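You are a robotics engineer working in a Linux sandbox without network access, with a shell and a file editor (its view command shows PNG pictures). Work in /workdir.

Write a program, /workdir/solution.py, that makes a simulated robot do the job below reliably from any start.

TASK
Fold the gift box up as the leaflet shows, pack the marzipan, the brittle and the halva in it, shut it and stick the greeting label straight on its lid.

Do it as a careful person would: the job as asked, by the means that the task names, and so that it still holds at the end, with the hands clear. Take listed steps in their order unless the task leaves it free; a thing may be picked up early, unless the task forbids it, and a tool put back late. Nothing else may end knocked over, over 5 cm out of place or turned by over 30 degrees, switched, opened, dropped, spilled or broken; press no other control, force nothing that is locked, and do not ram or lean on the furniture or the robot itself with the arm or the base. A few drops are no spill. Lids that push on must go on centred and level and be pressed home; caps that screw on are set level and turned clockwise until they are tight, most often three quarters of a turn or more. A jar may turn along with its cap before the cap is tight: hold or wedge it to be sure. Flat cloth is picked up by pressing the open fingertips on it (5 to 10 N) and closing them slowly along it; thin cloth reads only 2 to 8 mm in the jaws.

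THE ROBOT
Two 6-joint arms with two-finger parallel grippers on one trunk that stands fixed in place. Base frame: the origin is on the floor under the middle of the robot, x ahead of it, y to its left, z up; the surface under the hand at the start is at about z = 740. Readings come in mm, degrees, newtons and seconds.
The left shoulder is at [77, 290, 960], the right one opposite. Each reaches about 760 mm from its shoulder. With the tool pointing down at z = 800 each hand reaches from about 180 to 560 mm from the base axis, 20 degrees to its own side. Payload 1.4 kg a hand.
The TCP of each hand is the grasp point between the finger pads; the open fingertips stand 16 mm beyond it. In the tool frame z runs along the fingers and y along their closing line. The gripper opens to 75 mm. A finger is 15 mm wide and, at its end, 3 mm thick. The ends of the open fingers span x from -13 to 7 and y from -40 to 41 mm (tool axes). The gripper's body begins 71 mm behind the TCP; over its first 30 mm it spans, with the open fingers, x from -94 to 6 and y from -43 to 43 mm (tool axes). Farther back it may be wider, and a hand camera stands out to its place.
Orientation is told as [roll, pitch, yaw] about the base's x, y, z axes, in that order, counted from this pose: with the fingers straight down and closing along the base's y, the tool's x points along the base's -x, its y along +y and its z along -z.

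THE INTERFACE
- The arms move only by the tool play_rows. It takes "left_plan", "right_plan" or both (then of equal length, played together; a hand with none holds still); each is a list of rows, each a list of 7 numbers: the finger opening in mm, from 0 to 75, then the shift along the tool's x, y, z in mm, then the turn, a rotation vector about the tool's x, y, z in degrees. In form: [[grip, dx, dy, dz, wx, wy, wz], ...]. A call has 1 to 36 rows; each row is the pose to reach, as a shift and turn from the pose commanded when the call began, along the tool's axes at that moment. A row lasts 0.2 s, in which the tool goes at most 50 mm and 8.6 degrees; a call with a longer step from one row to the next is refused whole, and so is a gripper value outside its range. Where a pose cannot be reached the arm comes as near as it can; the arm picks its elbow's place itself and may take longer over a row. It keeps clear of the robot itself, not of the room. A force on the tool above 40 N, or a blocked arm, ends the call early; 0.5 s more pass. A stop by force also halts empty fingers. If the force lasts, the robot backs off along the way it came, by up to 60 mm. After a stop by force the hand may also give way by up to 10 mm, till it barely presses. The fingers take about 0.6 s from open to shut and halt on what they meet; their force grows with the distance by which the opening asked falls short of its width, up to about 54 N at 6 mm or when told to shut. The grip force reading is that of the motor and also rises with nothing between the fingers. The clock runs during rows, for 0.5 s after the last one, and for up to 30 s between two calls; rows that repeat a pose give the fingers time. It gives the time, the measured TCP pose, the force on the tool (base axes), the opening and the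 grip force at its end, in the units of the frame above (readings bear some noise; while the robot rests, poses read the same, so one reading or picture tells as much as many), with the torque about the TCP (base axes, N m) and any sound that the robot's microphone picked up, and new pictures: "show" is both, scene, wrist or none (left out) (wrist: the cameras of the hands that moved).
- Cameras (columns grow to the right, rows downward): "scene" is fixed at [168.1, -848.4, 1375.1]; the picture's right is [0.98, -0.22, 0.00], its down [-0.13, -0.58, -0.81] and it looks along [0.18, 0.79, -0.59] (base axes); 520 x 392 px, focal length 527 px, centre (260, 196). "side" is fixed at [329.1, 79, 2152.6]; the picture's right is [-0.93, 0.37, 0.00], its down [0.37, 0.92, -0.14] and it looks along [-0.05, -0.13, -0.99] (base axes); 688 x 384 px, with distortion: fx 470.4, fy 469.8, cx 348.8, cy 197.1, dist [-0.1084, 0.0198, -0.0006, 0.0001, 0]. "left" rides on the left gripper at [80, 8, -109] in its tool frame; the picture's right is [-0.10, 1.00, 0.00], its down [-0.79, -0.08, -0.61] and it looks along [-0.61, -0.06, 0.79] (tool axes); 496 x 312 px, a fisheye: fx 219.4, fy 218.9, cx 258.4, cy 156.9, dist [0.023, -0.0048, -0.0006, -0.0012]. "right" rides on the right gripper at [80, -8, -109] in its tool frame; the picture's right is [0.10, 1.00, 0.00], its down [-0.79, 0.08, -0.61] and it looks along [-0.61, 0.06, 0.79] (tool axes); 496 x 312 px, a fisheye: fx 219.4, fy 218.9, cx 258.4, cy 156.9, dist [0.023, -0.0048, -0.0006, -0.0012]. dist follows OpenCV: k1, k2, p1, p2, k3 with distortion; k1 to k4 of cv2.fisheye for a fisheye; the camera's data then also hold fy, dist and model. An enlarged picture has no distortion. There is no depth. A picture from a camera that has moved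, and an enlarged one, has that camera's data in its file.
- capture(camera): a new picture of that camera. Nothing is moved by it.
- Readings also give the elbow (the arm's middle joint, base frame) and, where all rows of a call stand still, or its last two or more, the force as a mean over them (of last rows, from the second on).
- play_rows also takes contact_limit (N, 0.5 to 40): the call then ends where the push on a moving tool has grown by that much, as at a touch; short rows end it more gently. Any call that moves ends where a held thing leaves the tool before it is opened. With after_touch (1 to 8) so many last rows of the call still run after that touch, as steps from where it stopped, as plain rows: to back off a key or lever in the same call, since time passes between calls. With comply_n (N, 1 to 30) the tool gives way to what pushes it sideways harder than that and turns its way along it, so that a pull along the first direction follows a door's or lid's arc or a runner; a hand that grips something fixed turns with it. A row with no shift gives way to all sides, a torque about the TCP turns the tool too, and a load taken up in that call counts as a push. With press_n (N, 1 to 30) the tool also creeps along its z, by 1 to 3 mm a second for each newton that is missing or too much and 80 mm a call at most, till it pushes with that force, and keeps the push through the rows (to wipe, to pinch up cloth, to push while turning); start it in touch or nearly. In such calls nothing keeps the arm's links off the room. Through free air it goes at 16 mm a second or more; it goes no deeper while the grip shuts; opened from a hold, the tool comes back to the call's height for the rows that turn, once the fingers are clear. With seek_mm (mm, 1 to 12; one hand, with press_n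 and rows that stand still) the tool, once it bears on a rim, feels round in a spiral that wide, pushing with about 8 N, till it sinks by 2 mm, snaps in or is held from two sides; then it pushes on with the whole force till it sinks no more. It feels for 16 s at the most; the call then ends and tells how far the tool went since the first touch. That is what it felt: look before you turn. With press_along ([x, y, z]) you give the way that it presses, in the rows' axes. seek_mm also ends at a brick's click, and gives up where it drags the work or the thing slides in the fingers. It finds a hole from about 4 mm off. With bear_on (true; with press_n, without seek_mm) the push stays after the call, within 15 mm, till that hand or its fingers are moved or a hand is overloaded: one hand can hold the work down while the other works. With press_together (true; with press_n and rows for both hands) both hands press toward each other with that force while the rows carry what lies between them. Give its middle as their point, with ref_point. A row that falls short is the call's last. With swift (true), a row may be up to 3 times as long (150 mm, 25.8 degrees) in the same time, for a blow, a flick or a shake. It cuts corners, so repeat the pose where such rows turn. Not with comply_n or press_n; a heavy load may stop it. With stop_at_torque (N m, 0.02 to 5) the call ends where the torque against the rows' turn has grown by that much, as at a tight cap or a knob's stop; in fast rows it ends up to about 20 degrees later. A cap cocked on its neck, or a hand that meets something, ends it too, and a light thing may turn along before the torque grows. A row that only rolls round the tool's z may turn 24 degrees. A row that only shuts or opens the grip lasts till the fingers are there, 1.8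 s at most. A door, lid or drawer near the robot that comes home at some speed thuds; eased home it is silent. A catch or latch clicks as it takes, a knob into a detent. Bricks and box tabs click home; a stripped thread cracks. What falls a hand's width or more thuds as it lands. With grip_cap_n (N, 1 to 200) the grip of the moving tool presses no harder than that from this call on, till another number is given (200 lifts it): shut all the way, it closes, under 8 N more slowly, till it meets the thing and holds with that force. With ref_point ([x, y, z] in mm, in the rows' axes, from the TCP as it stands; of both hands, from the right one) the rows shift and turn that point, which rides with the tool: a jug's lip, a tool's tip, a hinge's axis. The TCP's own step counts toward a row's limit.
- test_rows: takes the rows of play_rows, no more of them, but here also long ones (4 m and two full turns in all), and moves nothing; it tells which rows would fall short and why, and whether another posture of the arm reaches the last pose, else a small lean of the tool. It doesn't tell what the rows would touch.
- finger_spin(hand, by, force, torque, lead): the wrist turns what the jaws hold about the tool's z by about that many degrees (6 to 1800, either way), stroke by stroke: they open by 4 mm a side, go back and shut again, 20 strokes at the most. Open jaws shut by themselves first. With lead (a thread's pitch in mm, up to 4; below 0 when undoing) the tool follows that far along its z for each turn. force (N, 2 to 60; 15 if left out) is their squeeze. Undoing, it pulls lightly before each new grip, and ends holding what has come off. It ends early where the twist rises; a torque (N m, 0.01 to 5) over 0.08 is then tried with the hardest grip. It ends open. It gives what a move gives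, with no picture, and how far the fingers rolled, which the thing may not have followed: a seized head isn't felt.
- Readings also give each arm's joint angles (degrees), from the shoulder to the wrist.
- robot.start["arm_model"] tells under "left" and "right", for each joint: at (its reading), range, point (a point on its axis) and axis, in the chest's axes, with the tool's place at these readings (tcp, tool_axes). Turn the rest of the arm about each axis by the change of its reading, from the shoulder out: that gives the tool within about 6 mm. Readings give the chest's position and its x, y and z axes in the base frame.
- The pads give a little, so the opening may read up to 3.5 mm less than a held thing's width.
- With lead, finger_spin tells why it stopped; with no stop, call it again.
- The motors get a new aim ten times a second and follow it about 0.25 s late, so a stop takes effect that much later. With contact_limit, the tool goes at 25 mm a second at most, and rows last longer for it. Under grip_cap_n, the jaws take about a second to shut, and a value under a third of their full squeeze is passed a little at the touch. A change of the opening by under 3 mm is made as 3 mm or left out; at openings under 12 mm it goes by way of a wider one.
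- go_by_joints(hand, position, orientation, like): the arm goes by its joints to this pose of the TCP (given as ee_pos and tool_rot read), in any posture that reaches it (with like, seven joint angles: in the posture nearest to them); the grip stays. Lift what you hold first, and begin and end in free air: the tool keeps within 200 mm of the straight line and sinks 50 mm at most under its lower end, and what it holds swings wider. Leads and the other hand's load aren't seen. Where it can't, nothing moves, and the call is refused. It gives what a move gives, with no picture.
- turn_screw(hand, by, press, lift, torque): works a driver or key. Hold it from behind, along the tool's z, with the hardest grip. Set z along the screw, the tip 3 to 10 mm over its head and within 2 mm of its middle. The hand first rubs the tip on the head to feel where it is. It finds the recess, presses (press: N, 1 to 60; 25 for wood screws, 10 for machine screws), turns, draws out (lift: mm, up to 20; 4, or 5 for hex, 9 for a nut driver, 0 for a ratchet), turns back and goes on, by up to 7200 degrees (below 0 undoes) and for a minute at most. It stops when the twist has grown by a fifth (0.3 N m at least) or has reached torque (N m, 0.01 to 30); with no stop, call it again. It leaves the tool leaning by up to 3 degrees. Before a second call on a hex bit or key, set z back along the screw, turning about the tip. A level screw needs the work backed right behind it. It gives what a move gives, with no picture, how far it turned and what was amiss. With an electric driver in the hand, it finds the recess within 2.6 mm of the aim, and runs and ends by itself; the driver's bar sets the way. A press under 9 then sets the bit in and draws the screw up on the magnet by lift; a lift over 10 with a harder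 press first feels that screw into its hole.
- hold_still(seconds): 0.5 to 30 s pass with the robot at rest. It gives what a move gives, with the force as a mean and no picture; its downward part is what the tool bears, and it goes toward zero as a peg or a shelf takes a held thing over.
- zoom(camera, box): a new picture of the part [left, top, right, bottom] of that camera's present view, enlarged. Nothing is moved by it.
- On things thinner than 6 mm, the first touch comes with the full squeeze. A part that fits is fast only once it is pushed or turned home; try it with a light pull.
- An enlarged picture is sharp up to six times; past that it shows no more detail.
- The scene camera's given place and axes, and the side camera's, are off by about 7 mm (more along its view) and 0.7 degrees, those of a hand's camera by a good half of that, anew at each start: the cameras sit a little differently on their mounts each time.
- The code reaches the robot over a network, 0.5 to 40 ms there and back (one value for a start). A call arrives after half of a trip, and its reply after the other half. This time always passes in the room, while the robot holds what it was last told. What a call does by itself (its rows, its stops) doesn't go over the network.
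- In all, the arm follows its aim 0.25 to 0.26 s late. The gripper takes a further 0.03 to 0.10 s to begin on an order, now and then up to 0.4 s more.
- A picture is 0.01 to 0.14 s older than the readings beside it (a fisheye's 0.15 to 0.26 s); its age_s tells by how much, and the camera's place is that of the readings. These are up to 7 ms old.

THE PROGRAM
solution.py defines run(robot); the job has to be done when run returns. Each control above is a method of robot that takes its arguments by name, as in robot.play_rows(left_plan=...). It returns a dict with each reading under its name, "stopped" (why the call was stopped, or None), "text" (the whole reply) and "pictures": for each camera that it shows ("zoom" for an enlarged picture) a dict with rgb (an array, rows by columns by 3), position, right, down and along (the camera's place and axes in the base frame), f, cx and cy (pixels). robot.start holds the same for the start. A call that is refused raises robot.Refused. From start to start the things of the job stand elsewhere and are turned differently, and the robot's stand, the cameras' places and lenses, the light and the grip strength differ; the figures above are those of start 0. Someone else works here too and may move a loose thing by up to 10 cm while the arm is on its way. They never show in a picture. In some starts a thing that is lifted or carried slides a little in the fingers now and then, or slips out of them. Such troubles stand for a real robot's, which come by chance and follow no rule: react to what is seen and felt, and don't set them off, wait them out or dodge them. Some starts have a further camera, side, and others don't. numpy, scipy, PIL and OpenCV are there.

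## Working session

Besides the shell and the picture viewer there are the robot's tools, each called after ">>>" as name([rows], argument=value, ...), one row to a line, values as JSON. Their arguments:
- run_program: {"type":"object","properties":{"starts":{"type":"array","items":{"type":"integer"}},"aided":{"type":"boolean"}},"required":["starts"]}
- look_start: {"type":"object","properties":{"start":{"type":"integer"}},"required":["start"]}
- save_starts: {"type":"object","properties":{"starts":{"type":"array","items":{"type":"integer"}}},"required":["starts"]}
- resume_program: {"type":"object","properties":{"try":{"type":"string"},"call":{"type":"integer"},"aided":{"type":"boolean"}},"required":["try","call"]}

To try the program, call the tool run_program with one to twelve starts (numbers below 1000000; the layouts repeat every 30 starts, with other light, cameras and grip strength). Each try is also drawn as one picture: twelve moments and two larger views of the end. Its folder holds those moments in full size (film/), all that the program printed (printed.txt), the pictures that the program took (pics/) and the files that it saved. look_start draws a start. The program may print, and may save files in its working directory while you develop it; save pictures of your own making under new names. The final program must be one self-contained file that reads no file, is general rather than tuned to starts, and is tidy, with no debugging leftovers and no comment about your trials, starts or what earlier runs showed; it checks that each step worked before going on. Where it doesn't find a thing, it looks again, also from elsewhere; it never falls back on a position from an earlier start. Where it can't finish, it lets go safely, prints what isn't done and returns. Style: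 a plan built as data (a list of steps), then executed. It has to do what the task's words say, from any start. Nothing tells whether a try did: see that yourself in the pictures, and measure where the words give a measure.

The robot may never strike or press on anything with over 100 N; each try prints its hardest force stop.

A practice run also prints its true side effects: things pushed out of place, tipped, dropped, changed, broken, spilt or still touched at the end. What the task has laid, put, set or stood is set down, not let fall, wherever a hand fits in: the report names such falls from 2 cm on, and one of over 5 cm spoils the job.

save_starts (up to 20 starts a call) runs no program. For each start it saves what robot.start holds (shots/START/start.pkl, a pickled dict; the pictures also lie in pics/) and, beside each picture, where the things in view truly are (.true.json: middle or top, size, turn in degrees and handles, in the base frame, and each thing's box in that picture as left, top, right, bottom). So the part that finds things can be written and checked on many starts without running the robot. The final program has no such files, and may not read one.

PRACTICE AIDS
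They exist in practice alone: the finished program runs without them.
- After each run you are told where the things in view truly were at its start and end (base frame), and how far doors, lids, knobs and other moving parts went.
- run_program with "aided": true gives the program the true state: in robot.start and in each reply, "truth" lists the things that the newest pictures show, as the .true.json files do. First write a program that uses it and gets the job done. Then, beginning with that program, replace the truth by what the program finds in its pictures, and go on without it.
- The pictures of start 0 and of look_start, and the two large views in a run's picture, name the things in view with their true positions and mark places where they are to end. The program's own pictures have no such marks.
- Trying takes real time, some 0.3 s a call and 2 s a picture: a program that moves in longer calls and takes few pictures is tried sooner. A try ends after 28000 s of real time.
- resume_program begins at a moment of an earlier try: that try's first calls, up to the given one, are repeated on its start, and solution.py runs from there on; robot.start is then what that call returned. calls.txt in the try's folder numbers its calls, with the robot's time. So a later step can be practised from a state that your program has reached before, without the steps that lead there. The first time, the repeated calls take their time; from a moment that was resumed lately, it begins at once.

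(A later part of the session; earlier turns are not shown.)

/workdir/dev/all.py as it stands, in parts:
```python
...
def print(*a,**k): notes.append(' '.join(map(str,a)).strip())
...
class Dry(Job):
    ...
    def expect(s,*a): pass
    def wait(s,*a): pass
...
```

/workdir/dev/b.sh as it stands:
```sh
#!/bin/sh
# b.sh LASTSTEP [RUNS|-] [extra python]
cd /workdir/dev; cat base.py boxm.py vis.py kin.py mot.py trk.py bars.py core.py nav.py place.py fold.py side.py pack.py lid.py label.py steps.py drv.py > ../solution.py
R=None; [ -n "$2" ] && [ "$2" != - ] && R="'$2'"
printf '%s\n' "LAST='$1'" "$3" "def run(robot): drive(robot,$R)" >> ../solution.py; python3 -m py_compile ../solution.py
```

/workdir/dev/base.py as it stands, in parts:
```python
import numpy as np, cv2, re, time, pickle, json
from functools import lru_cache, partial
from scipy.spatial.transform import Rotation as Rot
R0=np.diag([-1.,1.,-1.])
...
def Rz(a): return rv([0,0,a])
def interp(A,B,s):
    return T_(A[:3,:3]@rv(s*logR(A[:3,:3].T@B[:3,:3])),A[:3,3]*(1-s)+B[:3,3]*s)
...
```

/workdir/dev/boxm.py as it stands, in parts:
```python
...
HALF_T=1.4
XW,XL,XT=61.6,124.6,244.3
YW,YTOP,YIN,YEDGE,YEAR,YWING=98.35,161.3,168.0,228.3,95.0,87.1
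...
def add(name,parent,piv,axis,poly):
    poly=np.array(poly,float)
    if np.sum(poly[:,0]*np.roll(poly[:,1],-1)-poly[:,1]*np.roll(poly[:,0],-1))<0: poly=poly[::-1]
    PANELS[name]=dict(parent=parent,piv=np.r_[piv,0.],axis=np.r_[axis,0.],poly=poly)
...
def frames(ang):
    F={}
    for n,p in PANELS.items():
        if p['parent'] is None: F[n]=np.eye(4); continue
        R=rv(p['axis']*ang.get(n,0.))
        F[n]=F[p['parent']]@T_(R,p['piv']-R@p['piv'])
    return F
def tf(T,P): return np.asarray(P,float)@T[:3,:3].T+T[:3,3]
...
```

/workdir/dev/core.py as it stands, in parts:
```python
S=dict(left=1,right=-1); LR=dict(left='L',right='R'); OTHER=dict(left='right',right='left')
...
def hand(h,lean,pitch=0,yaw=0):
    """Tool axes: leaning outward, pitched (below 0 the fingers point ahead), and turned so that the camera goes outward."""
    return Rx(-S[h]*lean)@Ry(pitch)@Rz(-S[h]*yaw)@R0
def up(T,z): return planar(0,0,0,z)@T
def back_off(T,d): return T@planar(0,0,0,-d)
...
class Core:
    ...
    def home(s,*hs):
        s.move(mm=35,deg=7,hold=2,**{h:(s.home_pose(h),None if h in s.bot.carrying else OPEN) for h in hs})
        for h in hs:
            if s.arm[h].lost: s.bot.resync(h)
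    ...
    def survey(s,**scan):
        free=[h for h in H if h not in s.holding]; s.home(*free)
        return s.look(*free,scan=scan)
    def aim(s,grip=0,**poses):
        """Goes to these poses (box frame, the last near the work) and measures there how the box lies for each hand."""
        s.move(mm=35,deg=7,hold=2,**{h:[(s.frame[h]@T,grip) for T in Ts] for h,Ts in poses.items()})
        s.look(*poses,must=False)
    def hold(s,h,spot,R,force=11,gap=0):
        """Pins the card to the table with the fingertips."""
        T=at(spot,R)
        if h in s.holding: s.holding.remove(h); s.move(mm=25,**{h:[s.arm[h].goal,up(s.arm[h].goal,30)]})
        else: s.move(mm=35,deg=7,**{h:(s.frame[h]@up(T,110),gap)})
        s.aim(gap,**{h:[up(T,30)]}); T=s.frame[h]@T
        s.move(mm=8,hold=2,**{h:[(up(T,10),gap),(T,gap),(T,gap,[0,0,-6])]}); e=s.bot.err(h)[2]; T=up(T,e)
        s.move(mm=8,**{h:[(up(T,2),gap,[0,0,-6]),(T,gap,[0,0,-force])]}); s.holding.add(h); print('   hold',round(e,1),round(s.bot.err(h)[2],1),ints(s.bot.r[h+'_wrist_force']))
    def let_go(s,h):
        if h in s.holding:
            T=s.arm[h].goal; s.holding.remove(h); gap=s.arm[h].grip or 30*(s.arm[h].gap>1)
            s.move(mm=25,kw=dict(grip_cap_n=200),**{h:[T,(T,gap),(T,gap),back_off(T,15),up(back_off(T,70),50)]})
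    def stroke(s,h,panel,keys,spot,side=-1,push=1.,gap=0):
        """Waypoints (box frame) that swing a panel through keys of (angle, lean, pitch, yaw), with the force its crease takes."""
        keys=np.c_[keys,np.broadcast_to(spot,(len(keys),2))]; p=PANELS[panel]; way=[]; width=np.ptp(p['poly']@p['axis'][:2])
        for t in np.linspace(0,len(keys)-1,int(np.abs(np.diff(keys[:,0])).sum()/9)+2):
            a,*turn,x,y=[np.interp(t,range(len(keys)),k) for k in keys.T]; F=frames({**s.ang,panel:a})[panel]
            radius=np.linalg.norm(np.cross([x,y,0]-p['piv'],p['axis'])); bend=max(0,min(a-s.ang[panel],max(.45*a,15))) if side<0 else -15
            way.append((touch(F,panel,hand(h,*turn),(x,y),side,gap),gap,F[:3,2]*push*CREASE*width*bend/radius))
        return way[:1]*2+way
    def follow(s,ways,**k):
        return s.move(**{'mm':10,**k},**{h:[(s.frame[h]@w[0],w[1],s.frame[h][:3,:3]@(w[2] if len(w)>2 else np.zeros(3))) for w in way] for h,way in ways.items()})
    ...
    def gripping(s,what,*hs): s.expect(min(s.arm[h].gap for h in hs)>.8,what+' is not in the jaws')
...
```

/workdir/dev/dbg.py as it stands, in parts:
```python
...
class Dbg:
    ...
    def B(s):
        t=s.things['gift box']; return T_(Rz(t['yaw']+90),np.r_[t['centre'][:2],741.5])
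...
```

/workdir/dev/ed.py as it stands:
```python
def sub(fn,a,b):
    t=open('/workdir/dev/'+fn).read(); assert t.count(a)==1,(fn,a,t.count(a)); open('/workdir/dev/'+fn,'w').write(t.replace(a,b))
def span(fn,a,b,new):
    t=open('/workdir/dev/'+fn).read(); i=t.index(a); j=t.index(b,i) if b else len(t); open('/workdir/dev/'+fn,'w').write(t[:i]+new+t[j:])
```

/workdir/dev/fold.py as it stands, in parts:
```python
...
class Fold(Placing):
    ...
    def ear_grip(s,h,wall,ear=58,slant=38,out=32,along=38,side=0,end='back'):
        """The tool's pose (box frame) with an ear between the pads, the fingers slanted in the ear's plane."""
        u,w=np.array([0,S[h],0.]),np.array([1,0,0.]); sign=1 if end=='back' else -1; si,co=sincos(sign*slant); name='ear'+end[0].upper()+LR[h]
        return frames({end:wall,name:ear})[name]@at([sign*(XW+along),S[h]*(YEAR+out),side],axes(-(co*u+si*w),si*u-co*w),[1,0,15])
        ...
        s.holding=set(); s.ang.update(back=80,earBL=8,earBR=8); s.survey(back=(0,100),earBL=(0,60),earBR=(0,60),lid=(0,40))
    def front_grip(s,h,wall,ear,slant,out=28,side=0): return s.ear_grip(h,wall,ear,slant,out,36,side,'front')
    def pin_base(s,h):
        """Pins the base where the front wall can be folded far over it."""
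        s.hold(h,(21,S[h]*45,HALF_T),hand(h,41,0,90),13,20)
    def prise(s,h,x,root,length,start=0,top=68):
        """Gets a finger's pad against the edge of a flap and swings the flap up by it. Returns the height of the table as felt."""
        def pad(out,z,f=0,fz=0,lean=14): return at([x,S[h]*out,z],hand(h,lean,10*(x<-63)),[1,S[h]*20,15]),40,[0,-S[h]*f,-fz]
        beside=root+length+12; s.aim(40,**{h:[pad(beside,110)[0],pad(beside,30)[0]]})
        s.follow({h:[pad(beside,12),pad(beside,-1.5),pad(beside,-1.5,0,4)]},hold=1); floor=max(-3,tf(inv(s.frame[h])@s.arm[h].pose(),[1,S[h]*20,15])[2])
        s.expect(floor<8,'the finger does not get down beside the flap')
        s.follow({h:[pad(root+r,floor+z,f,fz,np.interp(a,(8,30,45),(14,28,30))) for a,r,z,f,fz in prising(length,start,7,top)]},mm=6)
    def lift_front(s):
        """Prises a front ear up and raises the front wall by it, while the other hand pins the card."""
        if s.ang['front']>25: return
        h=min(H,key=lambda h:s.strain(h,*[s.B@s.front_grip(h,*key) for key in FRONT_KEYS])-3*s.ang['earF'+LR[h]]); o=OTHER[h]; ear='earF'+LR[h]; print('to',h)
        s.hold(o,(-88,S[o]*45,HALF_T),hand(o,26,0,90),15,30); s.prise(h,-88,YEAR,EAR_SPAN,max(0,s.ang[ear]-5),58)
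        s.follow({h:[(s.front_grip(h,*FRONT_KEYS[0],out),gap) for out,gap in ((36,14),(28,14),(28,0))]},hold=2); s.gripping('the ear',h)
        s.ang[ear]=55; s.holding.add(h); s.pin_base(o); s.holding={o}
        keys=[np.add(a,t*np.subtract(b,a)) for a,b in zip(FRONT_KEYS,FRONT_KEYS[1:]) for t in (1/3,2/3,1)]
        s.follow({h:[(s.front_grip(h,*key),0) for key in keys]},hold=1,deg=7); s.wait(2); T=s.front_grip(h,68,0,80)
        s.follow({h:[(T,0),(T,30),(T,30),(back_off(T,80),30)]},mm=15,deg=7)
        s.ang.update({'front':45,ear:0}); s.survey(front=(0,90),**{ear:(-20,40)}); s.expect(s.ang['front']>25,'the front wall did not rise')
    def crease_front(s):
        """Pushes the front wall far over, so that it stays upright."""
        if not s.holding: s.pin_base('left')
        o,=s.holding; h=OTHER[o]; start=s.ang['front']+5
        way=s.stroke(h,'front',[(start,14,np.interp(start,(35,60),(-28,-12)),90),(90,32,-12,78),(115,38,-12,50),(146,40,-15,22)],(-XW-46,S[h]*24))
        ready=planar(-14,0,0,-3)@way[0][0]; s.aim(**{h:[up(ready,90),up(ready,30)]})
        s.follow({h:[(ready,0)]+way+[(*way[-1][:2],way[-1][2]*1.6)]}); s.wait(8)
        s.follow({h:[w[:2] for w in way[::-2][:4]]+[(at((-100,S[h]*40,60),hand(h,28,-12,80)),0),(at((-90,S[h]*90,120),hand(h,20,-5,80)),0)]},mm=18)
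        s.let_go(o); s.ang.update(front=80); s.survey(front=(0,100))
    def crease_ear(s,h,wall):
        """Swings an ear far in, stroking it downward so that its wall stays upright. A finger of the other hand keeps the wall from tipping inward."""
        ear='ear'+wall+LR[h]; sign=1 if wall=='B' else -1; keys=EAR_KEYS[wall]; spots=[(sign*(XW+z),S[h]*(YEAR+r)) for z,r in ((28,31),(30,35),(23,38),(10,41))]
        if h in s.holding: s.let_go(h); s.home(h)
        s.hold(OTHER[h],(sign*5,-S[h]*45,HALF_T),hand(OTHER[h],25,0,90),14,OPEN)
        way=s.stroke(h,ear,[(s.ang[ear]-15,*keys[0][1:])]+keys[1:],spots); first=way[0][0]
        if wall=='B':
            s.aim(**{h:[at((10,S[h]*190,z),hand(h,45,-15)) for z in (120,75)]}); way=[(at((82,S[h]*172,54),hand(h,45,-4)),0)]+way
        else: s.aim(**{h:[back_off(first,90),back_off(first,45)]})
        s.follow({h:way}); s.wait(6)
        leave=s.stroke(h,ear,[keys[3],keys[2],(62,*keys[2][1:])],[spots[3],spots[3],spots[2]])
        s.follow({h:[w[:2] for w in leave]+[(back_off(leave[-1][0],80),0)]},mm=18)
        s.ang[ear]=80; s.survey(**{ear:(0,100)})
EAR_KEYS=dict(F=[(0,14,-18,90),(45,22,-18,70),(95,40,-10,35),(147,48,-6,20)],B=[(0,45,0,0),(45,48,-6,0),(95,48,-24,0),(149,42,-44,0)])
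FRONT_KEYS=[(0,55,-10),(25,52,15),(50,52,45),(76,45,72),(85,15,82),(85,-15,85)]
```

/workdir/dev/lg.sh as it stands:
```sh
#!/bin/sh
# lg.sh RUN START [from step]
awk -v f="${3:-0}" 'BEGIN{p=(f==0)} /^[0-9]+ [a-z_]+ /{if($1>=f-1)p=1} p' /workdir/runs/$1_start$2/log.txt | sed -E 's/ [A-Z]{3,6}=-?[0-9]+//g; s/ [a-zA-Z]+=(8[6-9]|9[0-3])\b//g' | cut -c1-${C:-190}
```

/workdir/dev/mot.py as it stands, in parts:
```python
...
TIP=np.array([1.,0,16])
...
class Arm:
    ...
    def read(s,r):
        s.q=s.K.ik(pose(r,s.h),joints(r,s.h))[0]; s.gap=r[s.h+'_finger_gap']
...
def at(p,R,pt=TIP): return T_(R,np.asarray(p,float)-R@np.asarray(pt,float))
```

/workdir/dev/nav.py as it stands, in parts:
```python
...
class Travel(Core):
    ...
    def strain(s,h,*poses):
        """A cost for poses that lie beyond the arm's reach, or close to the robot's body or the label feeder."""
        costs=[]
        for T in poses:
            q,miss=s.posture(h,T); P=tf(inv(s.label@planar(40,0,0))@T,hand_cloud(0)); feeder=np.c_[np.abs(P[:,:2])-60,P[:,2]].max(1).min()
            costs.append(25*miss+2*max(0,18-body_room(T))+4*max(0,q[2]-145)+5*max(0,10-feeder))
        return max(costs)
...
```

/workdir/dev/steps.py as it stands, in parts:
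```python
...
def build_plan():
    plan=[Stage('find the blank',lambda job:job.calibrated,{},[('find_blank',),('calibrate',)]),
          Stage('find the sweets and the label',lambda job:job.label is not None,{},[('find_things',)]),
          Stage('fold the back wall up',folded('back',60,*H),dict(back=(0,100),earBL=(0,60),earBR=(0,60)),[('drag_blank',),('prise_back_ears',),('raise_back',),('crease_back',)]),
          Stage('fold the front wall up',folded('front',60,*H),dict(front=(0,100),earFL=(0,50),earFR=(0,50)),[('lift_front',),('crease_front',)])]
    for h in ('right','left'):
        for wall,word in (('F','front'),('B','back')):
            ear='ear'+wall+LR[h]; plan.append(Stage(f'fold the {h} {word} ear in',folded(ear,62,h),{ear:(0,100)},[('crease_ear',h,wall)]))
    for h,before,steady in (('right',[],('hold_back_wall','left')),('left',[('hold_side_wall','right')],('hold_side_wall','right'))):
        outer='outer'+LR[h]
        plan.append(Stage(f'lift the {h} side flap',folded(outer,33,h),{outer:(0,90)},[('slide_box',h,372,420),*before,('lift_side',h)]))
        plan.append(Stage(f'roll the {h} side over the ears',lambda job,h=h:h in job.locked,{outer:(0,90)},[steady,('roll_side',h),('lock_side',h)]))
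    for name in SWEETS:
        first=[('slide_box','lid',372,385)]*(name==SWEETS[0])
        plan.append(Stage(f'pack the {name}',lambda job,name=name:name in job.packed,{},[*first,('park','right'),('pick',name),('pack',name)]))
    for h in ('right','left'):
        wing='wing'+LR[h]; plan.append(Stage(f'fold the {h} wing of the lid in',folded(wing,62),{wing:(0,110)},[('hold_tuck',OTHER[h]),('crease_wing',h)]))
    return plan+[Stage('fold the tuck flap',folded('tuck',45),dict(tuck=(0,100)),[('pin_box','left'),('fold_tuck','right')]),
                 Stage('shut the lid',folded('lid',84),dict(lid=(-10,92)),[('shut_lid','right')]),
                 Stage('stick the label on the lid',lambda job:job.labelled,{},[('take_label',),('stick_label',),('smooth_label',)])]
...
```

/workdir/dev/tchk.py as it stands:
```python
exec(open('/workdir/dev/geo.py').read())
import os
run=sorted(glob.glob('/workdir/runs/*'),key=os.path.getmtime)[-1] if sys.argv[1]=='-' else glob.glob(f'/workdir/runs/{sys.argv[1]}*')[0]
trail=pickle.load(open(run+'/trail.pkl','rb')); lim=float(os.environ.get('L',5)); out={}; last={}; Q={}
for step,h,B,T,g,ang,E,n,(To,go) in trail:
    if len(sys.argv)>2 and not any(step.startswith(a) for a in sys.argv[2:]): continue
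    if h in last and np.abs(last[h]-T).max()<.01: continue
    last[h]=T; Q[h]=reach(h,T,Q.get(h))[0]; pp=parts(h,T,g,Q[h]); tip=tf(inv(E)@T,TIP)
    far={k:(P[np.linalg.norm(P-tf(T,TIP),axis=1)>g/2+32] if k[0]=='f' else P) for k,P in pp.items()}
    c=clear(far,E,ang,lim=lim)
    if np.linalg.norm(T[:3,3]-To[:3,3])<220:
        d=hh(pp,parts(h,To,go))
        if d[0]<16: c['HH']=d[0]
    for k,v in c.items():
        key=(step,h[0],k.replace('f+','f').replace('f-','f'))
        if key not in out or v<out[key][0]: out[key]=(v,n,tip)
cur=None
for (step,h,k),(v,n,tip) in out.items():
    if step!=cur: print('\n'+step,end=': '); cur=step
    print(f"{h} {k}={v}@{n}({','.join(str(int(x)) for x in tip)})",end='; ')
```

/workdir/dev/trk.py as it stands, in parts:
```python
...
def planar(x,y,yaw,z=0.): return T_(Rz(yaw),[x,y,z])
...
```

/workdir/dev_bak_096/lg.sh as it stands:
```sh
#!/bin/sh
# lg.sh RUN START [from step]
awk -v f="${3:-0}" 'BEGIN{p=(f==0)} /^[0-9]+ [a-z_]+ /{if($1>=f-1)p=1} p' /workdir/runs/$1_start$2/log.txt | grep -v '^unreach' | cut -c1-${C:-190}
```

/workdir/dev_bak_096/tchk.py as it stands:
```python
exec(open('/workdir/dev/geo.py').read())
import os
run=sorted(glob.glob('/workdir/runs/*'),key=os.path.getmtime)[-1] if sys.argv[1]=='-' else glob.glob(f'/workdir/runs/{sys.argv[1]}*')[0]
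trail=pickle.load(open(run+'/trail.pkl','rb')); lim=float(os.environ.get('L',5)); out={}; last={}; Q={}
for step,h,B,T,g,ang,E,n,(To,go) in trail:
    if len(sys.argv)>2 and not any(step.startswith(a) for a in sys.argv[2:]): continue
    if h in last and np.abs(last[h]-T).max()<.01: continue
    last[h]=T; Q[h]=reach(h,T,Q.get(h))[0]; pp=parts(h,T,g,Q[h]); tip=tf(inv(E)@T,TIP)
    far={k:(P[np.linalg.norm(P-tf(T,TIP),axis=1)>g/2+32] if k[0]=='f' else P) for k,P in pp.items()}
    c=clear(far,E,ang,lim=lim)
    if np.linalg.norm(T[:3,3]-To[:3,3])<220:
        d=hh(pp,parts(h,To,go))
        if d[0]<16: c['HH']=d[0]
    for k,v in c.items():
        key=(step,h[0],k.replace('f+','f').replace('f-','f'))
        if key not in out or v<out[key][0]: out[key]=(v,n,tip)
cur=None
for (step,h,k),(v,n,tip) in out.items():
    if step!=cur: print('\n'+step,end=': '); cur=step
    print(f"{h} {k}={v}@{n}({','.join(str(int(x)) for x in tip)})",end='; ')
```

>>> resume_program(try="127_start6", call=80, aided=true)

```text
start 6: the program ran to its end; ended at 174 s after 28 calls; force stops 0; side effects: eid box front is still touched; picture: runs/128_start6/film.png
truly, at the start (base frame, mm): gift box middle [304.0, 100.0, 741.0], turned -58.0 degrees; marzipan middle [520.0, 433.0, 757.0], turned 88.0 degrees; gift box inside top [308.0, 102.0, 743.0], turned -58.0 degrees; brittle middle [438.0, 430.0, 756.0], turned 92.0 degrees; halva middle [356.0, 426.0, 757.0], turned 96.0 degrees; greeting label middle [412.0, -290.0, 815.0], turned -85.0 degrees; gift box front wall middle [226.0, 50.0, 741.0], turned to 0.0 degrees (shut 90.0, open 0.0); gift box right front ear middle [292.0, -53.0, 741.0], turned to -0.0 degrees (shut 90.0, open 0.0); gift box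 right outer wall middle [374.0, -10.0, 741.0], turned to 0.0 degrees (shut 90.0, open 0.0); gift box right wall top middle [392.0, -40.0, 741.0], turned to 0.0 degrees (shut 90.0, open 0.0); gift box right inner wall middle [411.0, -69.0, 741.0], turned to 0.0 degrees (shut 90.0, open 0.0); gift box back wall middle [383.0, 149.0, 741.0], turned to -0.0 degrees (shut 90.0, open 0.0); gift box right back ear middle [447.0, 45.0, 741.0], turned to 0.0 degrees (shut 90.0, open 0.0); gift box left front ear middle [161.0, 154.0, 741.0], turned to -0.0 degrees (shut 90.0, open 0.0); gift box left outer wall middle [235.0, 210.0, 741.0], turned to 0.0 degrees (shut 90.0, open 0.0); gift box left wall top middle [216.0, 239.0, 741.0], turned to 0.0 degrees (shut 90.0, open 0.0)
truly, at the end (base frame, mm): gift box middle [405.0, 53.0, 742.0], turned -84.0 degrees; marzipan middle [520.0, 433.0, 757.0], turned 88.0 degrees; gift box inside top [409.0, 53.0, 743.0], turned -84.0 degrees; brittle middle [438.0, 430.0, 756.0], turned 92.0 degrees; halva middle [356.0, 426.0, 757.0], turned 96.0 degrees; greeting label middle [412.0, -290.0, 815.0], turned -85.0 degrees; gift box left front ear middle [302.0, 165.0, 750.0], turned to 17.5 degrees (shut 90.0, open 0.0); gift box front wall middle [313.0, 44.0, 741.0], turned to 0.0 degrees (shut 90.0, open 0.0); gift box right front ear middle [326.0, -78.0, 742.0], turned to 1.1 degrees (shut 90.0, open 0.0); gift box left outer wall middle [392.0, 182.0, 742.0], turned to 0.1 degrees (shut 90.0, open 0.0); gift box left wall top middle [389.0, 217.0, 742.0], turned to 1.0 degrees (shut 90.0, open 0.0); gift box right outer wall middle [418.0, -76.0, 742.0], turned to 0.1 degrees (shut 90.0, open 0.0); gift box left inner wall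 middle [386.0, 251.0, 743.0], turned to 1.1 degrees (shut 90.0, open 0.0); gift box right wall top middle [421.0, -111.0, 742.0], turned to 1.1 degrees (shut 90.0, open 0.0); gift box left back ear middle [459.0, 181.0, 771.0], turned to 3.3 degrees (shut 90.0, open 0.0); gift box back wall middle [473.0, 60.0, 773.0], turned to 78.3 degrees (shut 90.0, open 0.0)
truly, parts that move: gift box front wall turns from 90 (shut) to 0 (open) degrees: 0 at the start, 0 to 1.3 on the way, 0 at the end; gift box right front ear turns from 90 (shut) to 0 (open) degrees: -0 at the start, -0 to 4.2 on the way, 1.1 at the end; gift box right outer wall turns from 90 (shut) to 0 (open) degrees: 0 at the start, 0 to 3.8 on the way, 0.1 at the end; gift box right wall top turns from 90 (shut) to 0 (open) degrees: 0 at the start, 0 to 1.3 on the way, 1.1 at the end; gift box right inner wall turns from 90 (shut) to 0 (open) degrees: 0 at the start, 0 to 0.1 on the way, 0.1 at the end; gift box back wall turns from 90 (shut) to 0 (open) degrees: -0 at the start, -0.2 to 139.3 on the way, 78.3 at the end; gift box right back ear turns from 90 (shut) to 0 (open) degrees: 0 at the start, -5.1 to 61.4 on the way, 11.5 at the end; gift box left front ear turns from 90 (shut) to 0 (open) degrees: -0 at the start, -0 to 45.9 on the way, 17.5 at the end
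END 8recover 108 ['7lift_front@105']
```

>>> resume_program(try="127_start28", call=81, aided=true)

```text
start 28: the program ran to its end; ended at 202 s after 64 calls; force stops 0; side effects: none; picture: runs/129_start28/film.png
truly, at the start (base frame, mm): gift box middle [329.0, 10.0, 741.0], turned -86.0 degrees; marzipan middle [450.0, 361.0, 757.0], turned -63.0 degrees; gift box inside top [333.0, 10.0, 743.0], turned -86.0 degrees; brittle middle [520.0, 404.0, 756.0], turned -59.0 degrees; halva middle [590.0, 446.0, 757.0], turned -55.0 degrees; greeting label middle [449.0, -299.0, 815.0], turned -61.0 degrees; gift box front wall middle [237.0, 4.0, 741.0], turned to -0.0 degrees (shut 90.0, open 0.0); gift box right front ear middle [246.0, -118.0, 741.0], turned to -0.0 degrees (shut 90.0, open 0.0); gift box right outer wall middle [338.0, -120.0, 741.0], turned to 0.0 degrees (shut 90.0, open 0.0); gift box right wall top middle [341.0, -154.0, 741.0], turned to 0.0 degrees (shut 90.0, open 0.0); gift box right inner wall middle [343.0, -189.0, 741.0], turned to 0.0 degrees (shut 90.0, open 0.0); gift box back wall middle [422.0, 16.0, 741.0], turned to -0.0 degrees (shut 90.0, open 0.0); gift box right back ear middle [429.0, -106.0, 741.0], turned to 0.0 degrees (shut 90.0, open 0.0); gift box left front ear middle [229.0, 126.0, 741.0], turned to -0.0 degrees (shut 90.0, open 0.0); gift box left outer wall middle [320.0, 140.0, 741.0], turned to 0.0 degrees (shut 90.0, open 0.0); gift box left wall top middle [318.0, 174.0, 741.0], turned to 0.0 degrees (shut 90.0, open 0.0)
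truly, at the end (base frame, mm): gift box middle [464.0, -130.0, 741.0], turned -169.0 degrees; marzipan middle [450.0, 361.0, 757.0], turned -63.0 degrees; gift box inside top [465.0, -134.0, 743.0], turned -169.0 degrees; brittle middle [520.0, 404.0, 756.0], turned -59.0 degrees; halva middle [590.0, 446.0, 757.0], turned -55.0 degrees; greeting label middle [449.0, -299.0, 815.0], turned -61.0 degrees; gift box tuck flap middle [481.0, -222.0, 950.0], turned to -0.0 degrees (shut 90.0, open 0.0); gift box lid middle [479.0, -209.0, 863.0], turned to -0.3 degrees (shut 90.0, open 0.0); gift box right lid wing middle [370.0, -229.0, 864.0], turned to 0.1 degrees (shut 90.0, open 0.0); gift box front wall middle [447.0, -39.0, 742.0], turned to 1.1 degrees (shut 90.0, open 0.0); gift box right front ear middle [334.0, -62.0, 761.0], turned to 43.3 degrees (shut 90.0, open 0.0); gift box left front ear middle [567.0, -17.0, 743.0], turned to 1.2 degrees (shut 90.0, open 0.0); gift box back wall middle [476.0, -195.0, 773.0], turned to 81.6 degrees (shut 90.0, open 0.0); gift box right back ear middle [355.0, -212.0, 772.0], turned to 11.6 degrees (shut 90.0, open 0.0); gift box left lid wing middle [587.0, -188.0, 864.0], turned to -0.5 degrees (shut 90.0, open 0.0); gift box right outer wall middle [336.0, -154.0, 741.0], turned to -0.0 degrees (shut 90.0, open 0.0)
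truly, parts that move: gift box front wall turns from 90 (shut) to 0 (open) degrees: -0 at the start, -0 to 9.6 on the way, 1.1 at the end; gift box right front ear turns from 90 (shut) to 0 (open) degrees: -0 at the start, -0 to 80.4 on the way, 43.3 at the end; gift box right outer wall turns from 90 (shut) to 0 (open) degrees: 0 at the start, -0.9 to 4.4 on the way, -0 at the end; gift box right wall top turns from 90 (shut) to 0 (open) degrees: 0 at the start, 0 to 0.5 on the way, 0.2 at the end; gift box right inner wall turns from 90 (shut) to 0 (open) degrees: 0 at the start, 0 to 0.2 on the way, 0.1 at the end; gift box back wall turns from 90 (shut) to 0 (open) degrees: -0 at the start, -0 to 138.7 on the way, 81.6 at the end; gift box right back ear turns from 90 (shut) to 0 (open) degrees: 0 at the start, -5.9 to 62.5 on the way, 11.6 at the end; gift box left front ear turns from 90 (shut) to 0 (open) degrees: -0 at the start, -0 to 2.3 on the way, 1.2 at the end
END 8recover 145 ['7lift_front@142']
```

```bash
cd /workdir; C=150 dev/lg.sh 128 6; C=150 dev/lg.sh 129 28
```

```text
to left
   hold -1.0 -1.7 -3,0,21
    0 405,55,5,0  earFL=0 earFR=1 front=0 -89,129,6 e-1,-1,1 F-4,7,6 F-2,-1,22
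    3 405,55,5,0  earFL=13 earFR=1 front=0 -88,128,21 e-0,-1,-0 F5,4,-4 F-2,-1,21
    6 405,55,5,0  earFL=32 earFR=1 front=0 -89,123,40 e-1,2,-1 F4,3,-1 F-2,-0,22
    9 405,55,5,0  earFL=46 earFR=1 front=0 -88,115,52 e-0,10,3 F-1,8,2 F-2,-1,21
fold the front wall up: the ear is not in the jaws
to right
   hold 0.2 -2.1 -3,6,26
    0 391,60,14,0  earFL=1 earFR=1 front=0 -88,-128,6 e0,2,0 F-4,4,27 F-4,-10,5
    3 391,60,14,0  earFL=1 earFR=10 front=0 -88,-128,18 e0,1,-3 F-4,5,26 F7,-1,-3
    6 391,60,14,0  earFL=1 earFR=45 front=0 -90,-111,44 e-2,9,2 F-4,5,26 F6,1,-3
    9 391,60,14,0  earFL=1 earFR=64 front=0 -90,-96,52 e-2,9,3 F-4,5,26 F-1,-2,-3
   hold 1.8 -1.1 -7,5,25
    0 394,52,8,0  earFL=1 earFR=54 front=4 -107,-106,25 e-22,5,-9 F-3,2,18 F4,5,-6
    3 402,43,-1,2  earFL=2 earFR=60 front=7 -113,-95,37 e-46,16,-4 F-0,1,13 F1,4,-4
    6 418,37,-9,3  earFL=2 earFR=70 front=10 -104,-86,41 e-53,29,3 F3,-1,11 F-14,-2,0
    9 456,-37,-39,2  earFL=1 earFR=80 front=7 -94,-92,37 e-37,30,1 F3,-1,10 F-0,5,-2
    12 469,-140,-80,3  earFL=1 earFR=80 front=4 -63,-108,42 e9,14,7 F2,1,11 F4,5,-1
    0 461,-142,-77,0  earFL=1 earFR=58 front=1 -82,-120,30 e-7,3,-2 F2,-0,11 F3,4,-3
    3 464,-130,-79,0  earFL=1 earFR=43 front=1 -102,-135,107 e2,1,2 F2,-1,10 F-2,2,-4
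  look#3 r 16 0.04 d-185,-49,102(1) earFR=-7(43)
fold the front wall up: the box is not to be made out
```

```bash
cd /workdir; cat > /tmp/e.py <<'EOF'
exec(open('/workdir/dev/ed.py').read())
span('fold.py','    def front_grip(s','    def pin_base(s','')
span('fold.py','FRONT_KEYS=[',None,'')
span('fold.py','    def lift_front(s)','    def crease_ear(s','''    def lift_front(s):
        """Prises a front ear up and raises the front wall by it, while the other hand pins the card."""
        def grip(h,slant,wall=0,out=33): return s.ear_grip(h,wall,56,slant,out,40,end='front')
        def cost(h,slant): return s.strain(h,s.B@grip(h,slant),s.B@grip(h,slant,50))-slant-3*s.ang['earF'+LR[h]]
        if s.ang['front']>14: return
        h,slant=min(product(H,(10,5,0,-5,-10)),key=lambda choice:cost(*choice)); o=OTHER[h]; ear='earF'+LR[h]; top=47+.7*slant; print('to',h,slant)
        s.hold(o,(-88,S[o]*45,HALF_T),hand(o,26,0,90),15,30); s.prise(h,-90,YEAR,EAR_SPAN,max(0,s.ang[ear]-5),56)
        s.follow({h:[(grip(h,slant,0,out),gap) for out,gap in ((38,24),(33,16),(33,0))]},hold=2); s.gripping('the ear',h)
        s.ang[ear]=56; s.holding.add(h); s.pin_base(o); s.holding={o}
        s.follow({h:[(grip(h,slant,a),0,2*frames({'front':a})['front'][:3,2]*a/top) for a in np.linspace(0,top,8)]},hold=1); s.wait(6); T=grip(h,slant,25)
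        s.follow({h:[(grip(h,slant,36),0),(T,0),(T,30),(T,30),(back_off(T,45),30),(up(back_off(T,60),40),30)]},mm=15,deg=7)
        s.ang.update({'front':20,ear:25}); s.survey(front=(0,45),**{ear:(0,50)}); s.expect(s.ang['front']>14,'the front wall did not rise')
    def crease_front(s):
        """Gets a fingertip under the front wall and pushes the wall far over, so that it stays upright."""
        if not s.holding: s.pin_base('left')
        o,=s.holding; h=OTHER[o]; start=s.ang['front']; middle=max(55,start+10); slope=np.interp(start,(35,60),(-28,-12))
        keys=[(start,14,slope,90),(middle,16,slope+4,90),(95,32,-12,78),(115,38,-12,50),(146,40,-15,22)]
        way=s.stroke(h,'front',keys,[(-XW-r,S[h]*24) for r in (np.interp(start,(15,50),(55,50)),50,46,46,46)])
        way=[(T,0,force+[max(0,2.5-k/2),0,0]) for k,(T,_,force) in enumerate(way)]
        ready=planar(-14,0,0)@way[0][0]; s.aim(**{h:[up(ready,90),up(ready,30)]})
        s.follow({h:[(ready,0)]*2+way+[(*way[-1][:2],way[-1][2]*1.6)]},mm=8); s.wait(8)
        s.follow({h:[w[:2] for w in way[::-2][:4]]+[(at((-100,S[h]*40,60),hand(h,28,-12,80)),0),(at((-90,S[h]*90,120),hand(h,20,-5,80)),0)]},mm=18)
        s.let_go(o); s.ang.update(front=80); s.survey(front=(0,100),earFL=(0,45),earFR=(0,45))
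''')
sub('base.py','from functools import lru_cache, partial','from functools import lru_cache, partial\nfrom itertools import product')
EOF
python3 /tmp/e.py; OMP_NUM_THREADS=1 BL=4 EL=2 python3 dev/all.py crease_front "[0,1,4,6,13,28]"; for i in 1 4 6; do L=6 python3 dev/tchk.py dry${i}_ lift_front crease_front; echo; done; dev/b.sh crease_front 127 'MAXT=0; WATCH=("front","earFL","earFR"); TSTEP=("7","8"); TRACE=(3,"front","earFL","earFR")'
```

```text
0 288,-128,-7 D288,-98,3 >390,-90,5 >left >right 10 | crease_front:rb-5q159
1 379,-35,-3 >390,0,0 >right >right 5 | crease_front:rb-2
4 397,-82,-30 D297,-132,-5 >390,-110,15 >right >left -10 | raise_back:rF13 crease_back:rF0 crease_front:lb-19 crease_front:rF10
6 304,100,32 D284,80,27 >390,50,0 >right >left 5 | crease_back:rF3 crease_front:lb-2
13 299,-137,28 >410,-140,-5 >left >left 10 | 
28 329,10,4 D319,30,9 >390,50,15 >right >left -10 | raise_back:lq156 crease_back:rF0 crease_back:lq159 crease_front:lb-19

lift_front: l rail/earBL=5@0(21,44,1); r f/earFR=0@0(-99,-112,28); r rail/earBR=-1@0(-66,-112,47); 

lift_front: r wrist/wingR=-1@0(21,-45,24); r rail/earBR=5@0(21,-45,1); l f/earFL=-1@0(-100,112,28); l rail/earBL=-1@0(-77,112,45); l rail/table=1@0(-75,112,46); l rail/innerL=-1@0(-75,112,46); l f/outerL=5@0(-75,112,46); 
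crease_front: r wrist/wingR=0@0(21,-54,12); 

lift_front: r wrist/tuck=1@0(21,-45,1); r rail/earBR=5@0(21,-45,1); r wrist/lid=2@0(21,-45,1); l f/earFL=0@0(-99,112,28); l rail/earBL=-1@0(-66,112,47); 
```

```bash
cd /workdir; cat > /tmp/e.py <<'EOF'
exec(open('/workdir/dev/ed.py').read())
sub('fold.py',"s.hold(h,(21,S[h]*45,HALF_T),hand(h,41,0,90),13,20)","s.hold(h,(22,S[h]*45,HALF_T),Rz(S[h]*9)@hand(h,41,0,90),13,20)")
sub('fold.py',"; slope=np.interp(start,(35,60),(-28,-12))","")
sub('fold.py',"keys=[(start,14,slope,90),(middle,16,slope+4,90),","keys=[(start,14,-16,90),(middle,16,-16,90),")
sub('fold.py',"print('to',h,slant)","print('to',h,slant,[round(cost(g,a)) for g in H for a in (10,0,-10)])")
sub('fold.py',"grip(h,slant,50))","grip(h,slant,45+.7*slant))")
sub('fold.py',"s.ear_grip(h,wall,56,slant,out,40,end='front')","s.ear_grip(h,wall,62,slant,out,40,end='front')")
sub('fold.py',"max(0,s.ang[ear]-5),56)","max(0,s.ang[ear]-5),62)")
sub('fold.py',"s.ang[ear]=56;","s.ang[ear]=62;")
EOF
python3 /tmp/e.py; OMP_NUM_THREADS=1 BL=4 EL=2 python3 dev/all.py crease_front "[0,1,4,6,13,28]"; for i in 1 4 6; do L=6 python3 dev/tchk.py dry${i}_ lift_front crease_front; echo; done; dev/b.sh crease_front 127 'MAXT=0; WATCH=("front","earFL","earFR"); TSTEP=("7","8"); TRACE=(3,"front","earFL","earFR")'
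```

```text
0 288,-128,-7 D288,-98,3 >390,-90,5 >left >right 10 [31, 0, 10, -6, 26, 59] | 
1 379,-35,-3 >390,0,0 >right >right 5 [11, 0, 10, 11, 0, 10] | 
4 397,-82,-30 D297,-132,-5 >390,-110,15 >right >left -5 [41, 17, 10, 61, 94, 126] | raise_back:rF13 crease_back:rF0 crease_front:lb3
6 304,100,32 D284,80,27 >390,50,0 >right >left 5 [14, 0, 15, 11, 0, 10] | crease_back:rF3
13 299,-137,28 >410,-140,-5 >left >right 5 [20, 47, 76, 1, 6, 39] | 
28 329,10,4 D319,30,9 >390,50,15 >right >left -5 [89, 29, 10, 54, 84, 116] | raise_back:lq156 crease_back:rF0 crease_back:lq159 crease_front:lb3

lift_front: r f/earFR=0@0(-99,-110,30); r rail/earBR=-1@0(-65,-110,48); 
crease_front: r f/front=5@0(-120,-23,-2); 

lift_front: r wrist/wingR=-1@0(22,-45,6); l f/earFL=-1@0(-100,110,30); l wrist/wingL=0@0(-81,110,44); l rail/earBL=-1@0(-71,110,48); 
crease_front: l f/front=5@0(-120,24,-2); r wrist/wingR=3@0(20,-54,12); 

lift_front: l f/earFL=0@0(-99,110,30); l rail/earBL=-1@0(-65,110,48); 
crease_front: l f/front=5@0(-120,24,-2); 
```

>>> resume_program(try="127_start6", call=80, aided=true)

```text
start 6: the program ran to its end; ended at 234 s after 102 calls; force stops 1, the hardest at 40 N; side effects: none; picture: runs/130_start6/film.png
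truly, at the start (base frame, mm): gift box middle [304.0, 100.0, 741.0], turned -58.0 degrees; marzipan middle [520.0, 433.0, 757.0], turned 88.0 degrees; gift box inside top [308.0, 102.0, 743.0], turned -58.0 degrees; brittle middle [438.0, 430.0, 756.0], turned 92.0 degrees; halva middle [356.0, 426.0, 757.0], turned 96.0 degrees; greeting label middle [412.0, -290.0, 815.0], turned -85.0 degrees; gift box front wall middle [226.0, 50.0, 741.0], turned to 0.0 degrees (shut 90.0, open 0.0); gift box right front ear middle [292.0, -53.0, 741.0], turned to -0.0 degrees (shut 90.0, open 0.0); gift box right outer wall middle [374.0, -10.0, 741.0], turned to 0.0 degrees (shut 90.0, open 0.0); gift box right wall top middle [392.0, -40.0, 741.0], turned to 0.0 degrees (shut 90.0, open 0.0); gift box right inner wall middle [411.0, -69.0, 741.0], turned to 0.0 degrees (shut 90.0, open 0.0); gift box back wall middle [383.0, 149.0, 741.0], turned to -0.0 degrees (shut 90.0, open 0.0); gift box right back ear middle [447.0, 45.0, 741.0], turned to 0.0 degrees (shut 90.0, open 0.0); gift box left front ear middle [161.0, 154.0, 741.0], turned to -0.0 degrees (shut 90.0, open 0.0); gift box left outer wall middle [235.0, 210.0, 741.0], turned to 0.0 degrees (shut 90.0, open 0.0); gift box left wall top middle [216.0, 239.0, 741.0], turned to 0.0 degrees (shut 90.0, open 0.0)
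truly, at the end (base frame, mm): gift box middle [436.0, 55.0, 741.0], turned -73.0 degrees; marzipan middle [520.0, 433.0, 757.0], turned 88.0 degrees; gift box inside top [439.0, 56.0, 743.0], turned -73.0 degrees; brittle middle [438.0, 430.0, 756.0], turned 92.0 degrees; halva middle [356.0, 426.0, 757.0], turned 96.0 degrees; greeting label middle [412.0, -290.0, 815.0], turned -85.0 degrees; gift box left lid wing middle [503.0, 191.0, 858.0], turned to -0.8 degrees (shut 90.0, open 0.0); gift box right front ear middle [407.0, -81.0, 772.0], turned to 13.2 degrees (shut 90.0, open 0.0); gift box right lid wing middle [568.0, -20.0, 858.0], turned to 0.2 degrees (shut 90.0, open 0.0); gift box left front ear middle [329.0, 150.0, 769.0], turned to -1.3 degrees (shut 90.0, open 0.0); gift box left back ear middle [466.0, 193.0, 771.0], turned to 4.4 degrees (shut 90.0, open 0.0); gift box left inner wall middle [377.0, 245.0, 743.0], turned to 1.0 degrees (shut 90.0, open 0.0); gift box left wall top middle [387.0, 213.0, 742.0], turned to 0.9 degrees (shut 90.0, open 0.0); gift box right outer wall middle [474.0, -69.0, 742.0], turned to 0.1 degrees (shut 90.0, open 0.0); gift box right wall top middle [484.0, -102.0, 742.0], turned to 0.8 degrees (shut 90.0, open 0.0); gift box left outer wall middle [397.0, 179.0, 742.0], turned to 0.0 degrees (shut 90.0, open 0.0)
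truly, parts that move: gift box front wall turns from 90 (shut) to 0 (open) degrees: 0 at the start, 0 to 124.7 on the way, 66.4 at the end; gift box right front ear turns from 90 (shut) to 0 (open) degrees: -0 at the start, -0 to 61.9 on the way, 13.2 at the end; gift box right outer wall turns from 90 (shut) to 0 (open) degrees: 0 at the start, 0 to 0.1 on the way, 0.1 at the end; gift box right wall top turns from 90 (shut) to 0 (open) degrees: 0 at the start, 0 to 1.1 on the way, 0.8 at the end; gift box right inner wall turns from 90 (shut) to 0 (open) degrees: 0 at the start, 0 to 0.1 on the way, 0.1 at the end; gift box back wall turns from 90 (shut) to 0 (open) degrees: -0 at the start, -0 to 79.4 on the way, 69.9 at the end; gift box right back ear turns from 90 (shut) to 0 (open) degrees: 0 at the start, 0 to 11.5 on the way, 11.5 at the end; gift box left front ear turns from 90 (shut) to 0 (open) degrees: -0 at the start, -1.3 to 0.2 on the way, -1.3 at the end
END 8crease_front 182 []
```

```bash
cd /workdir; C=150 dev/lg.sh 130 6
```

```text
to right 10 [44, 0, 10, -7, 22, 54]
   hold -1.2 -1.7 -5,1,22
    0 405,55,5,0  earFL=0 earFR=1 front=0 -90,-129,5 e-0,1,0 F-6,1,23 F-2,-9,5
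    3 405,55,5,0  earFL=0 earFR=14 front=0 -91,-128,20 e-1,1,-1 F-4,2,23 F6,-2,-2
    6 405,55,5,0  earFL=0 earFR=52 front=0 -90,-105,45 e1,15,4 F-4,2,22 F4,-2,-2
    9 405,55,5,0  earFL=0 earFR=60 front=0 -89,-100,48 e1,2,0 F-5,1,23 F-2,-4,-2
   hold 0.7 -1.7 -6,3,21
    0 406,55,5,0  earFL=0 earFR=62 front=15 -95,-108,37 e-3,2,-0 F-5,4,21 F-8,-2,1
    3 407,54,6,0  earFL=0 earFR=62 front=37 -76,-110,46 e-1,-0,-0 F-4,3,20 F-10,-2,1
    6 408,54,7,0  earFL=0 earFR=61 front=51 -62,-112,48 e-0,-2,-1 F-3,3,20 F-13,-4,2
   held 408,54,7  earFL=0 earFR=61 front=51 e-5,3,-2 e1,-2,-1
    0 408,54,7,0  earFL=0 earFR=44 front=25 -88,-112,40 e-2,-2,-2 F-4,3,20 F7,1,-3
    3 409,54,7,0  earFL=0 earFR=34 front=26 -72,-137,131 e2,1,-3 F-3,3,19 F-0,1,-3
7 lift_front @ 136 409,53,7,0 back=79 front=26
    0 409,53,7,0  earFL=0 earFR=34 front=26 -119,-27,7 e-1,-3,1 F-2,3,18 F-7,-6,3
    3 409,53,7,0  earFL=0 earFR=34 front=33 -115,-26,14 e-1,-2,-2 F-2,4,19 F-4,-2,-5
    6 410,53,7,0  earFL=0 earFR=34 front=50 -102,-27,31 e-9,-3,-8 F-2,2,18 F-2,0,-5
    9 416,51,10,0  earFL=0 earFR=34 front=82 -70,-28,43 e-7,-4,-3 F-1,2,18 F-4,-0,4
    12 416,51,10,0  earFL=0 earFR=34 front=94 -60,-23,45 e-11,1,0 F-2,3,18 F-10,-4,5
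    15 416,51,10,2  earFL=0 earFR=34 front=104 -53,-14,48 e-22,10,14 F-3,4,20 F-13,-6,13
    18 416,51,10,2  earFL=-1 earFR=33 front=106 -51,-12,48 e-25,12,20 F-4,4,21 F-14,-6,18
   held 418,51,11  earFL=-1 earFR=1 front=122 e2,-0,2 e-16,6,1
    0 436,55,17,0  earFL=-1 earFR=13 front=66 -76,-8,76 e-28,16,32 F-2,1,2 F5,3,-3
    3 436,55,17,0  earFL=-1 earFR=13 front=66 -98,-82,151 e-8,8,31 F-1,1,1 F-1,-0,-3
  look#5 lr 1063 0.89 d-8,8,1 earFL=41(-1)
8 crease_front @ 182 436,55,17,0 earBL=4 earFR=13
```

```bash
cd /workdir; cat > /tmp/e.py <<'EOF'
exec(open('/workdir/dev/ed.py').read())
sub('fold.py',"print('to',h,slant,[round(cost(g,a)) for g in H for a in (10,0,-10)])","print('to',h,slant)")
sub('fold.py',"""s.ang.update({'front':20,ear:25}); s.survey(front=(0,45),**{ear:(0,50)}); s.expect(s.ang['front']>14,'the front wall did not rise')
""","""s.ang.update({'front':24,ear:32}); s.survey(front=(0,45),**{ear:(0,50)}); s.expect(s.ang['front']>14,'the front wall did not rise')
    def flatten_front_ears(s):
        \"\"\"Presses a bent front ear flat again; else it would catch on the table when its wall is folded over.\"\"\"
        for h in sorted(H,key=lambda h:h in s.holding):
            ear='earF'+LR[h]
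            if s.ang[ear]<17: continue
            if s.holding!={OTHER[h]}: s.let_go(h); s.pin_base(OTHER[h])
            way=s.stroke(h,ear,[(s.ang[ear]+18,4,8,0),(-6,10,8,0)],(-XW-22,S[h]*(YEAR+42)),1); first=way[0][0]
            s.aim(**{h:[up(first,80),up(first,25)]}); s.follow({h:way+[(way[-1][0],0,[0,0,-3])]}); s.wait(6)
            s.follow({h:[(first,0),(up(first,70),0)]},mm=20); s.ang[ear]=10
""")
sub('fold.py',"        if not s.holding: s.pin_base('left')\n        o,=s.holding; h=OTHER[o]; start=s.ang['front']; middle=max(55,start+10)\n",
"""        def cost(h): return s.strain(h,s.B@at((-135,S[h]*24,5),hand(h,14,-16,90)))+s.strain(OTHER[h],s.B@s.pin_pose(OTHER[h]))+15*(h in s.holding)
        h=min(H,key=cost); o=OTHER[h]; start=s.ang['front']; middle=max(55,start+10); print('to',h)
        if s.holding!={o}: s.let_go(h); s.home(h); s.pin_base(o)
""")
span('fold.py','    def pin_base(s,h)','    def prise(s,h','''    def pin_pose(s,h): return at((22,S[h]*45,HALF_T),Rz(S[h]*9)@hand(h,41,0,90))
    def pin_base(s,h):
        """Pins the base where the front wall can be folded far over it."""
        T=s.pin_pose(h); s.hold(h,tf(T,TIP),T[:3,:3],13,20)
''')
sub('steps.py',"[('lift_front',),('crease_front',)]","[('lift_front',),('flatten_front_ears',),('crease_front',)]")
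EOF
python3 /tmp/e.py; OMP_NUM_THREADS=1 BL=4 EL=2 python3 dev/all.py crease_front "[0,1,4,6,13,28]"; for i in 1 4; do L=6 python3 dev/tchk.py dry${i}_ flatten crease_front; echo; done; dev/b.sh crease_front 127 'MAXT=0; WATCH=("front","earFL","earFR"); TSTEP=("9",); TRACE=(3,"front","earFL","earFR")'
```

```text
0 288,-128,-7 D288,-98,3 >390,-90,5 >left >right 10 >left | 
1 379,-35,-3 >390,0,0 >right >right 5 >right | 
4 397,-82,-30 D297,-132,-5 >390,-110,15 >right >left -5 >left | raise_back:rF13 crease_back:rF0 crease_front:lb3
6 304,100,32 D284,80,27 >390,50,0 >right >left 5 >left | crease_back:rF3
13 299,-137,28 >410,-140,-5 >left >right 5 >left | 
28 329,10,4 D319,30,9 >390,50,15 >right >left -5 >left | raise_back:lq156 crease_back:rF0 crease_back:lq159 crease_front:lb3

flatten_front_ears: r f/earFR=0@0(-82,-136,6); 
crease_front: r f/front=5@0(-119,-24,1); 

flatten_front_ears: l f/earFL=0@0(-82,136,6); 
crease_front: l f/front=5@0(-119,24,1); r wrist/wingR=-1@0(22,-45,1); 
```

>>> resume_program(try="127_start28", call=81, aided=true)

```text
start 28: the program ran to its end; ended at 248 s after 77 calls; force stops 0; side effects: none; picture: runs/131_start28/film.png
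truly, at the start (base frame, mm): gift box middle [329.0, 10.0, 741.0], turned -86.0 degrees; marzipan middle [450.0, 361.0, 757.0], turned -63.0 degrees; gift box inside top [333.0, 10.0, 743.0], turned -86.0 degrees; brittle middle [520.0, 404.0, 756.0], turned -59.0 degrees; halva middle [590.0, 446.0, 757.0], turned -55.0 degrees; greeting label middle [449.0, -299.0, 815.0], turned -61.0 degrees; gift box front wall middle [237.0, 4.0, 741.0], turned to -0.0 degrees (shut 90.0, open 0.0); gift box right front ear middle [246.0, -118.0, 741.0], turned to -0.0 degrees (shut 90.0, open 0.0); gift box right outer wall middle [338.0, -120.0, 741.0], turned to 0.0 degrees (shut 90.0, open 0.0); gift box right wall top middle [341.0, -154.0, 741.0], turned to 0.0 degrees (shut 90.0, open 0.0); gift box right inner wall middle [343.0, -189.0, 741.0], turned to 0.0 degrees (shut 90.0, open 0.0); gift box back wall middle [422.0, 16.0, 741.0], turned to -0.0 degrees (shut 90.0, open 0.0); gift box right back ear middle [429.0, -106.0, 741.0], turned to 0.0 degrees (shut 90.0, open 0.0); gift box left front ear middle [229.0, 126.0, 741.0], turned to -0.0 degrees (shut 90.0, open 0.0); gift box left outer wall middle [320.0, 140.0, 741.0], turned to 0.0 degrees (shut 90.0, open 0.0); gift box left wall top middle [318.0, 174.0, 741.0], turned to 0.0 degrees (shut 90.0, open 0.0)
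truly, at the end (base frame, mm): gift box middle [425.0, 70.0, 741.0], turned -91.0 degrees; marzipan middle [489.0, 363.0, 757.0], turned -54.0 degrees; gift box inside top [429.0, 70.0, 743.0], turned -91.0 degrees; brittle middle [552.0, 415.0, 756.0], turned -50.0 degrees; halva middle [615.0, 468.0, 757.0], turned -46.0 degrees; greeting label middle [449.0, -299.0, 815.0], turned -61.0 degrees; gift box right lid wing middle [540.0, -43.0, 852.0], turned to 0.1 degrees (shut 90.0, open 0.0); gift box left front ear middle [341.0, 194.0, 758.0], turned to 11.3 degrees (shut 90.0, open 0.0); gift box right back ear middle [493.0, -53.0, 771.0], turned to 11.4 degrees (shut 90.0, open 0.0); gift box right wall top middle [422.0, -95.0, 742.0], turned to 0.1 degrees (shut 90.0, open 0.0); gift box right inner wall middle [421.0, -129.0, 742.0], turned to 0.1 degrees (shut 90.0, open 0.0); gift box right outer wall middle [422.0, -60.0, 742.0], turned to 0.1 degrees (shut 90.0, open 0.0); gift box right front ear middle [333.0, -50.0, 754.0], turned to 1.0 degrees (shut 90.0, open 0.0); gift box left outer wall middle [428.0, 200.0, 741.0], turned to -0.0 degrees (shut 90.0, open 0.0); gift box left wall top middle [429.0, 235.0, 742.0], turned to 1.0 degrees (shut 90.0, open 0.0); gift box left inner wall middle [430.0, 269.0, 743.0], turned to 1.1 degrees (shut 90.0, open 0.0)
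truly, parts that move: gift box front wall turns from 90 (shut) to 0 (open) degrees: -0 at the start, -0 to 47.7 on the way, 22.6 at the end; gift box right front ear turns from 90 (shut) to 0 (open) degrees: -0 at the start, -0 to 1.1 on the way, 1 at the end; gift box right outer wall turns from 90 (shut) to 0 (open) degrees: 0 at the start, 0 to 0.7 on the way, 0.1 at the end; gift box right wall top turns from 90 (shut) to 0 (open) degrees: 0 at the start, 0 to 0.5 on the way, 0.1 at the end; gift box right inner wall turns from 90 (shut) to 0 (open) degrees: 0 at the start, 0 to 0.2 on the way, 0.1 at the end; gift box back wall turns from 90 (shut) to 0 (open) degrees: -0 at the start, -0 to 78.9 on the way, 63.5 at the end; gift box right back ear turns from 90 (shut) to 0 (open) degrees: 0 at the start, 0 to 12.2 on the way, 11.4 at the end; gift box left front ear turns from 90 (shut) to 0 (open) degrees: -0 at the start, -0.7 to 65.6 on the way, 11.3 at the end
END 9crease_front 158 []
```

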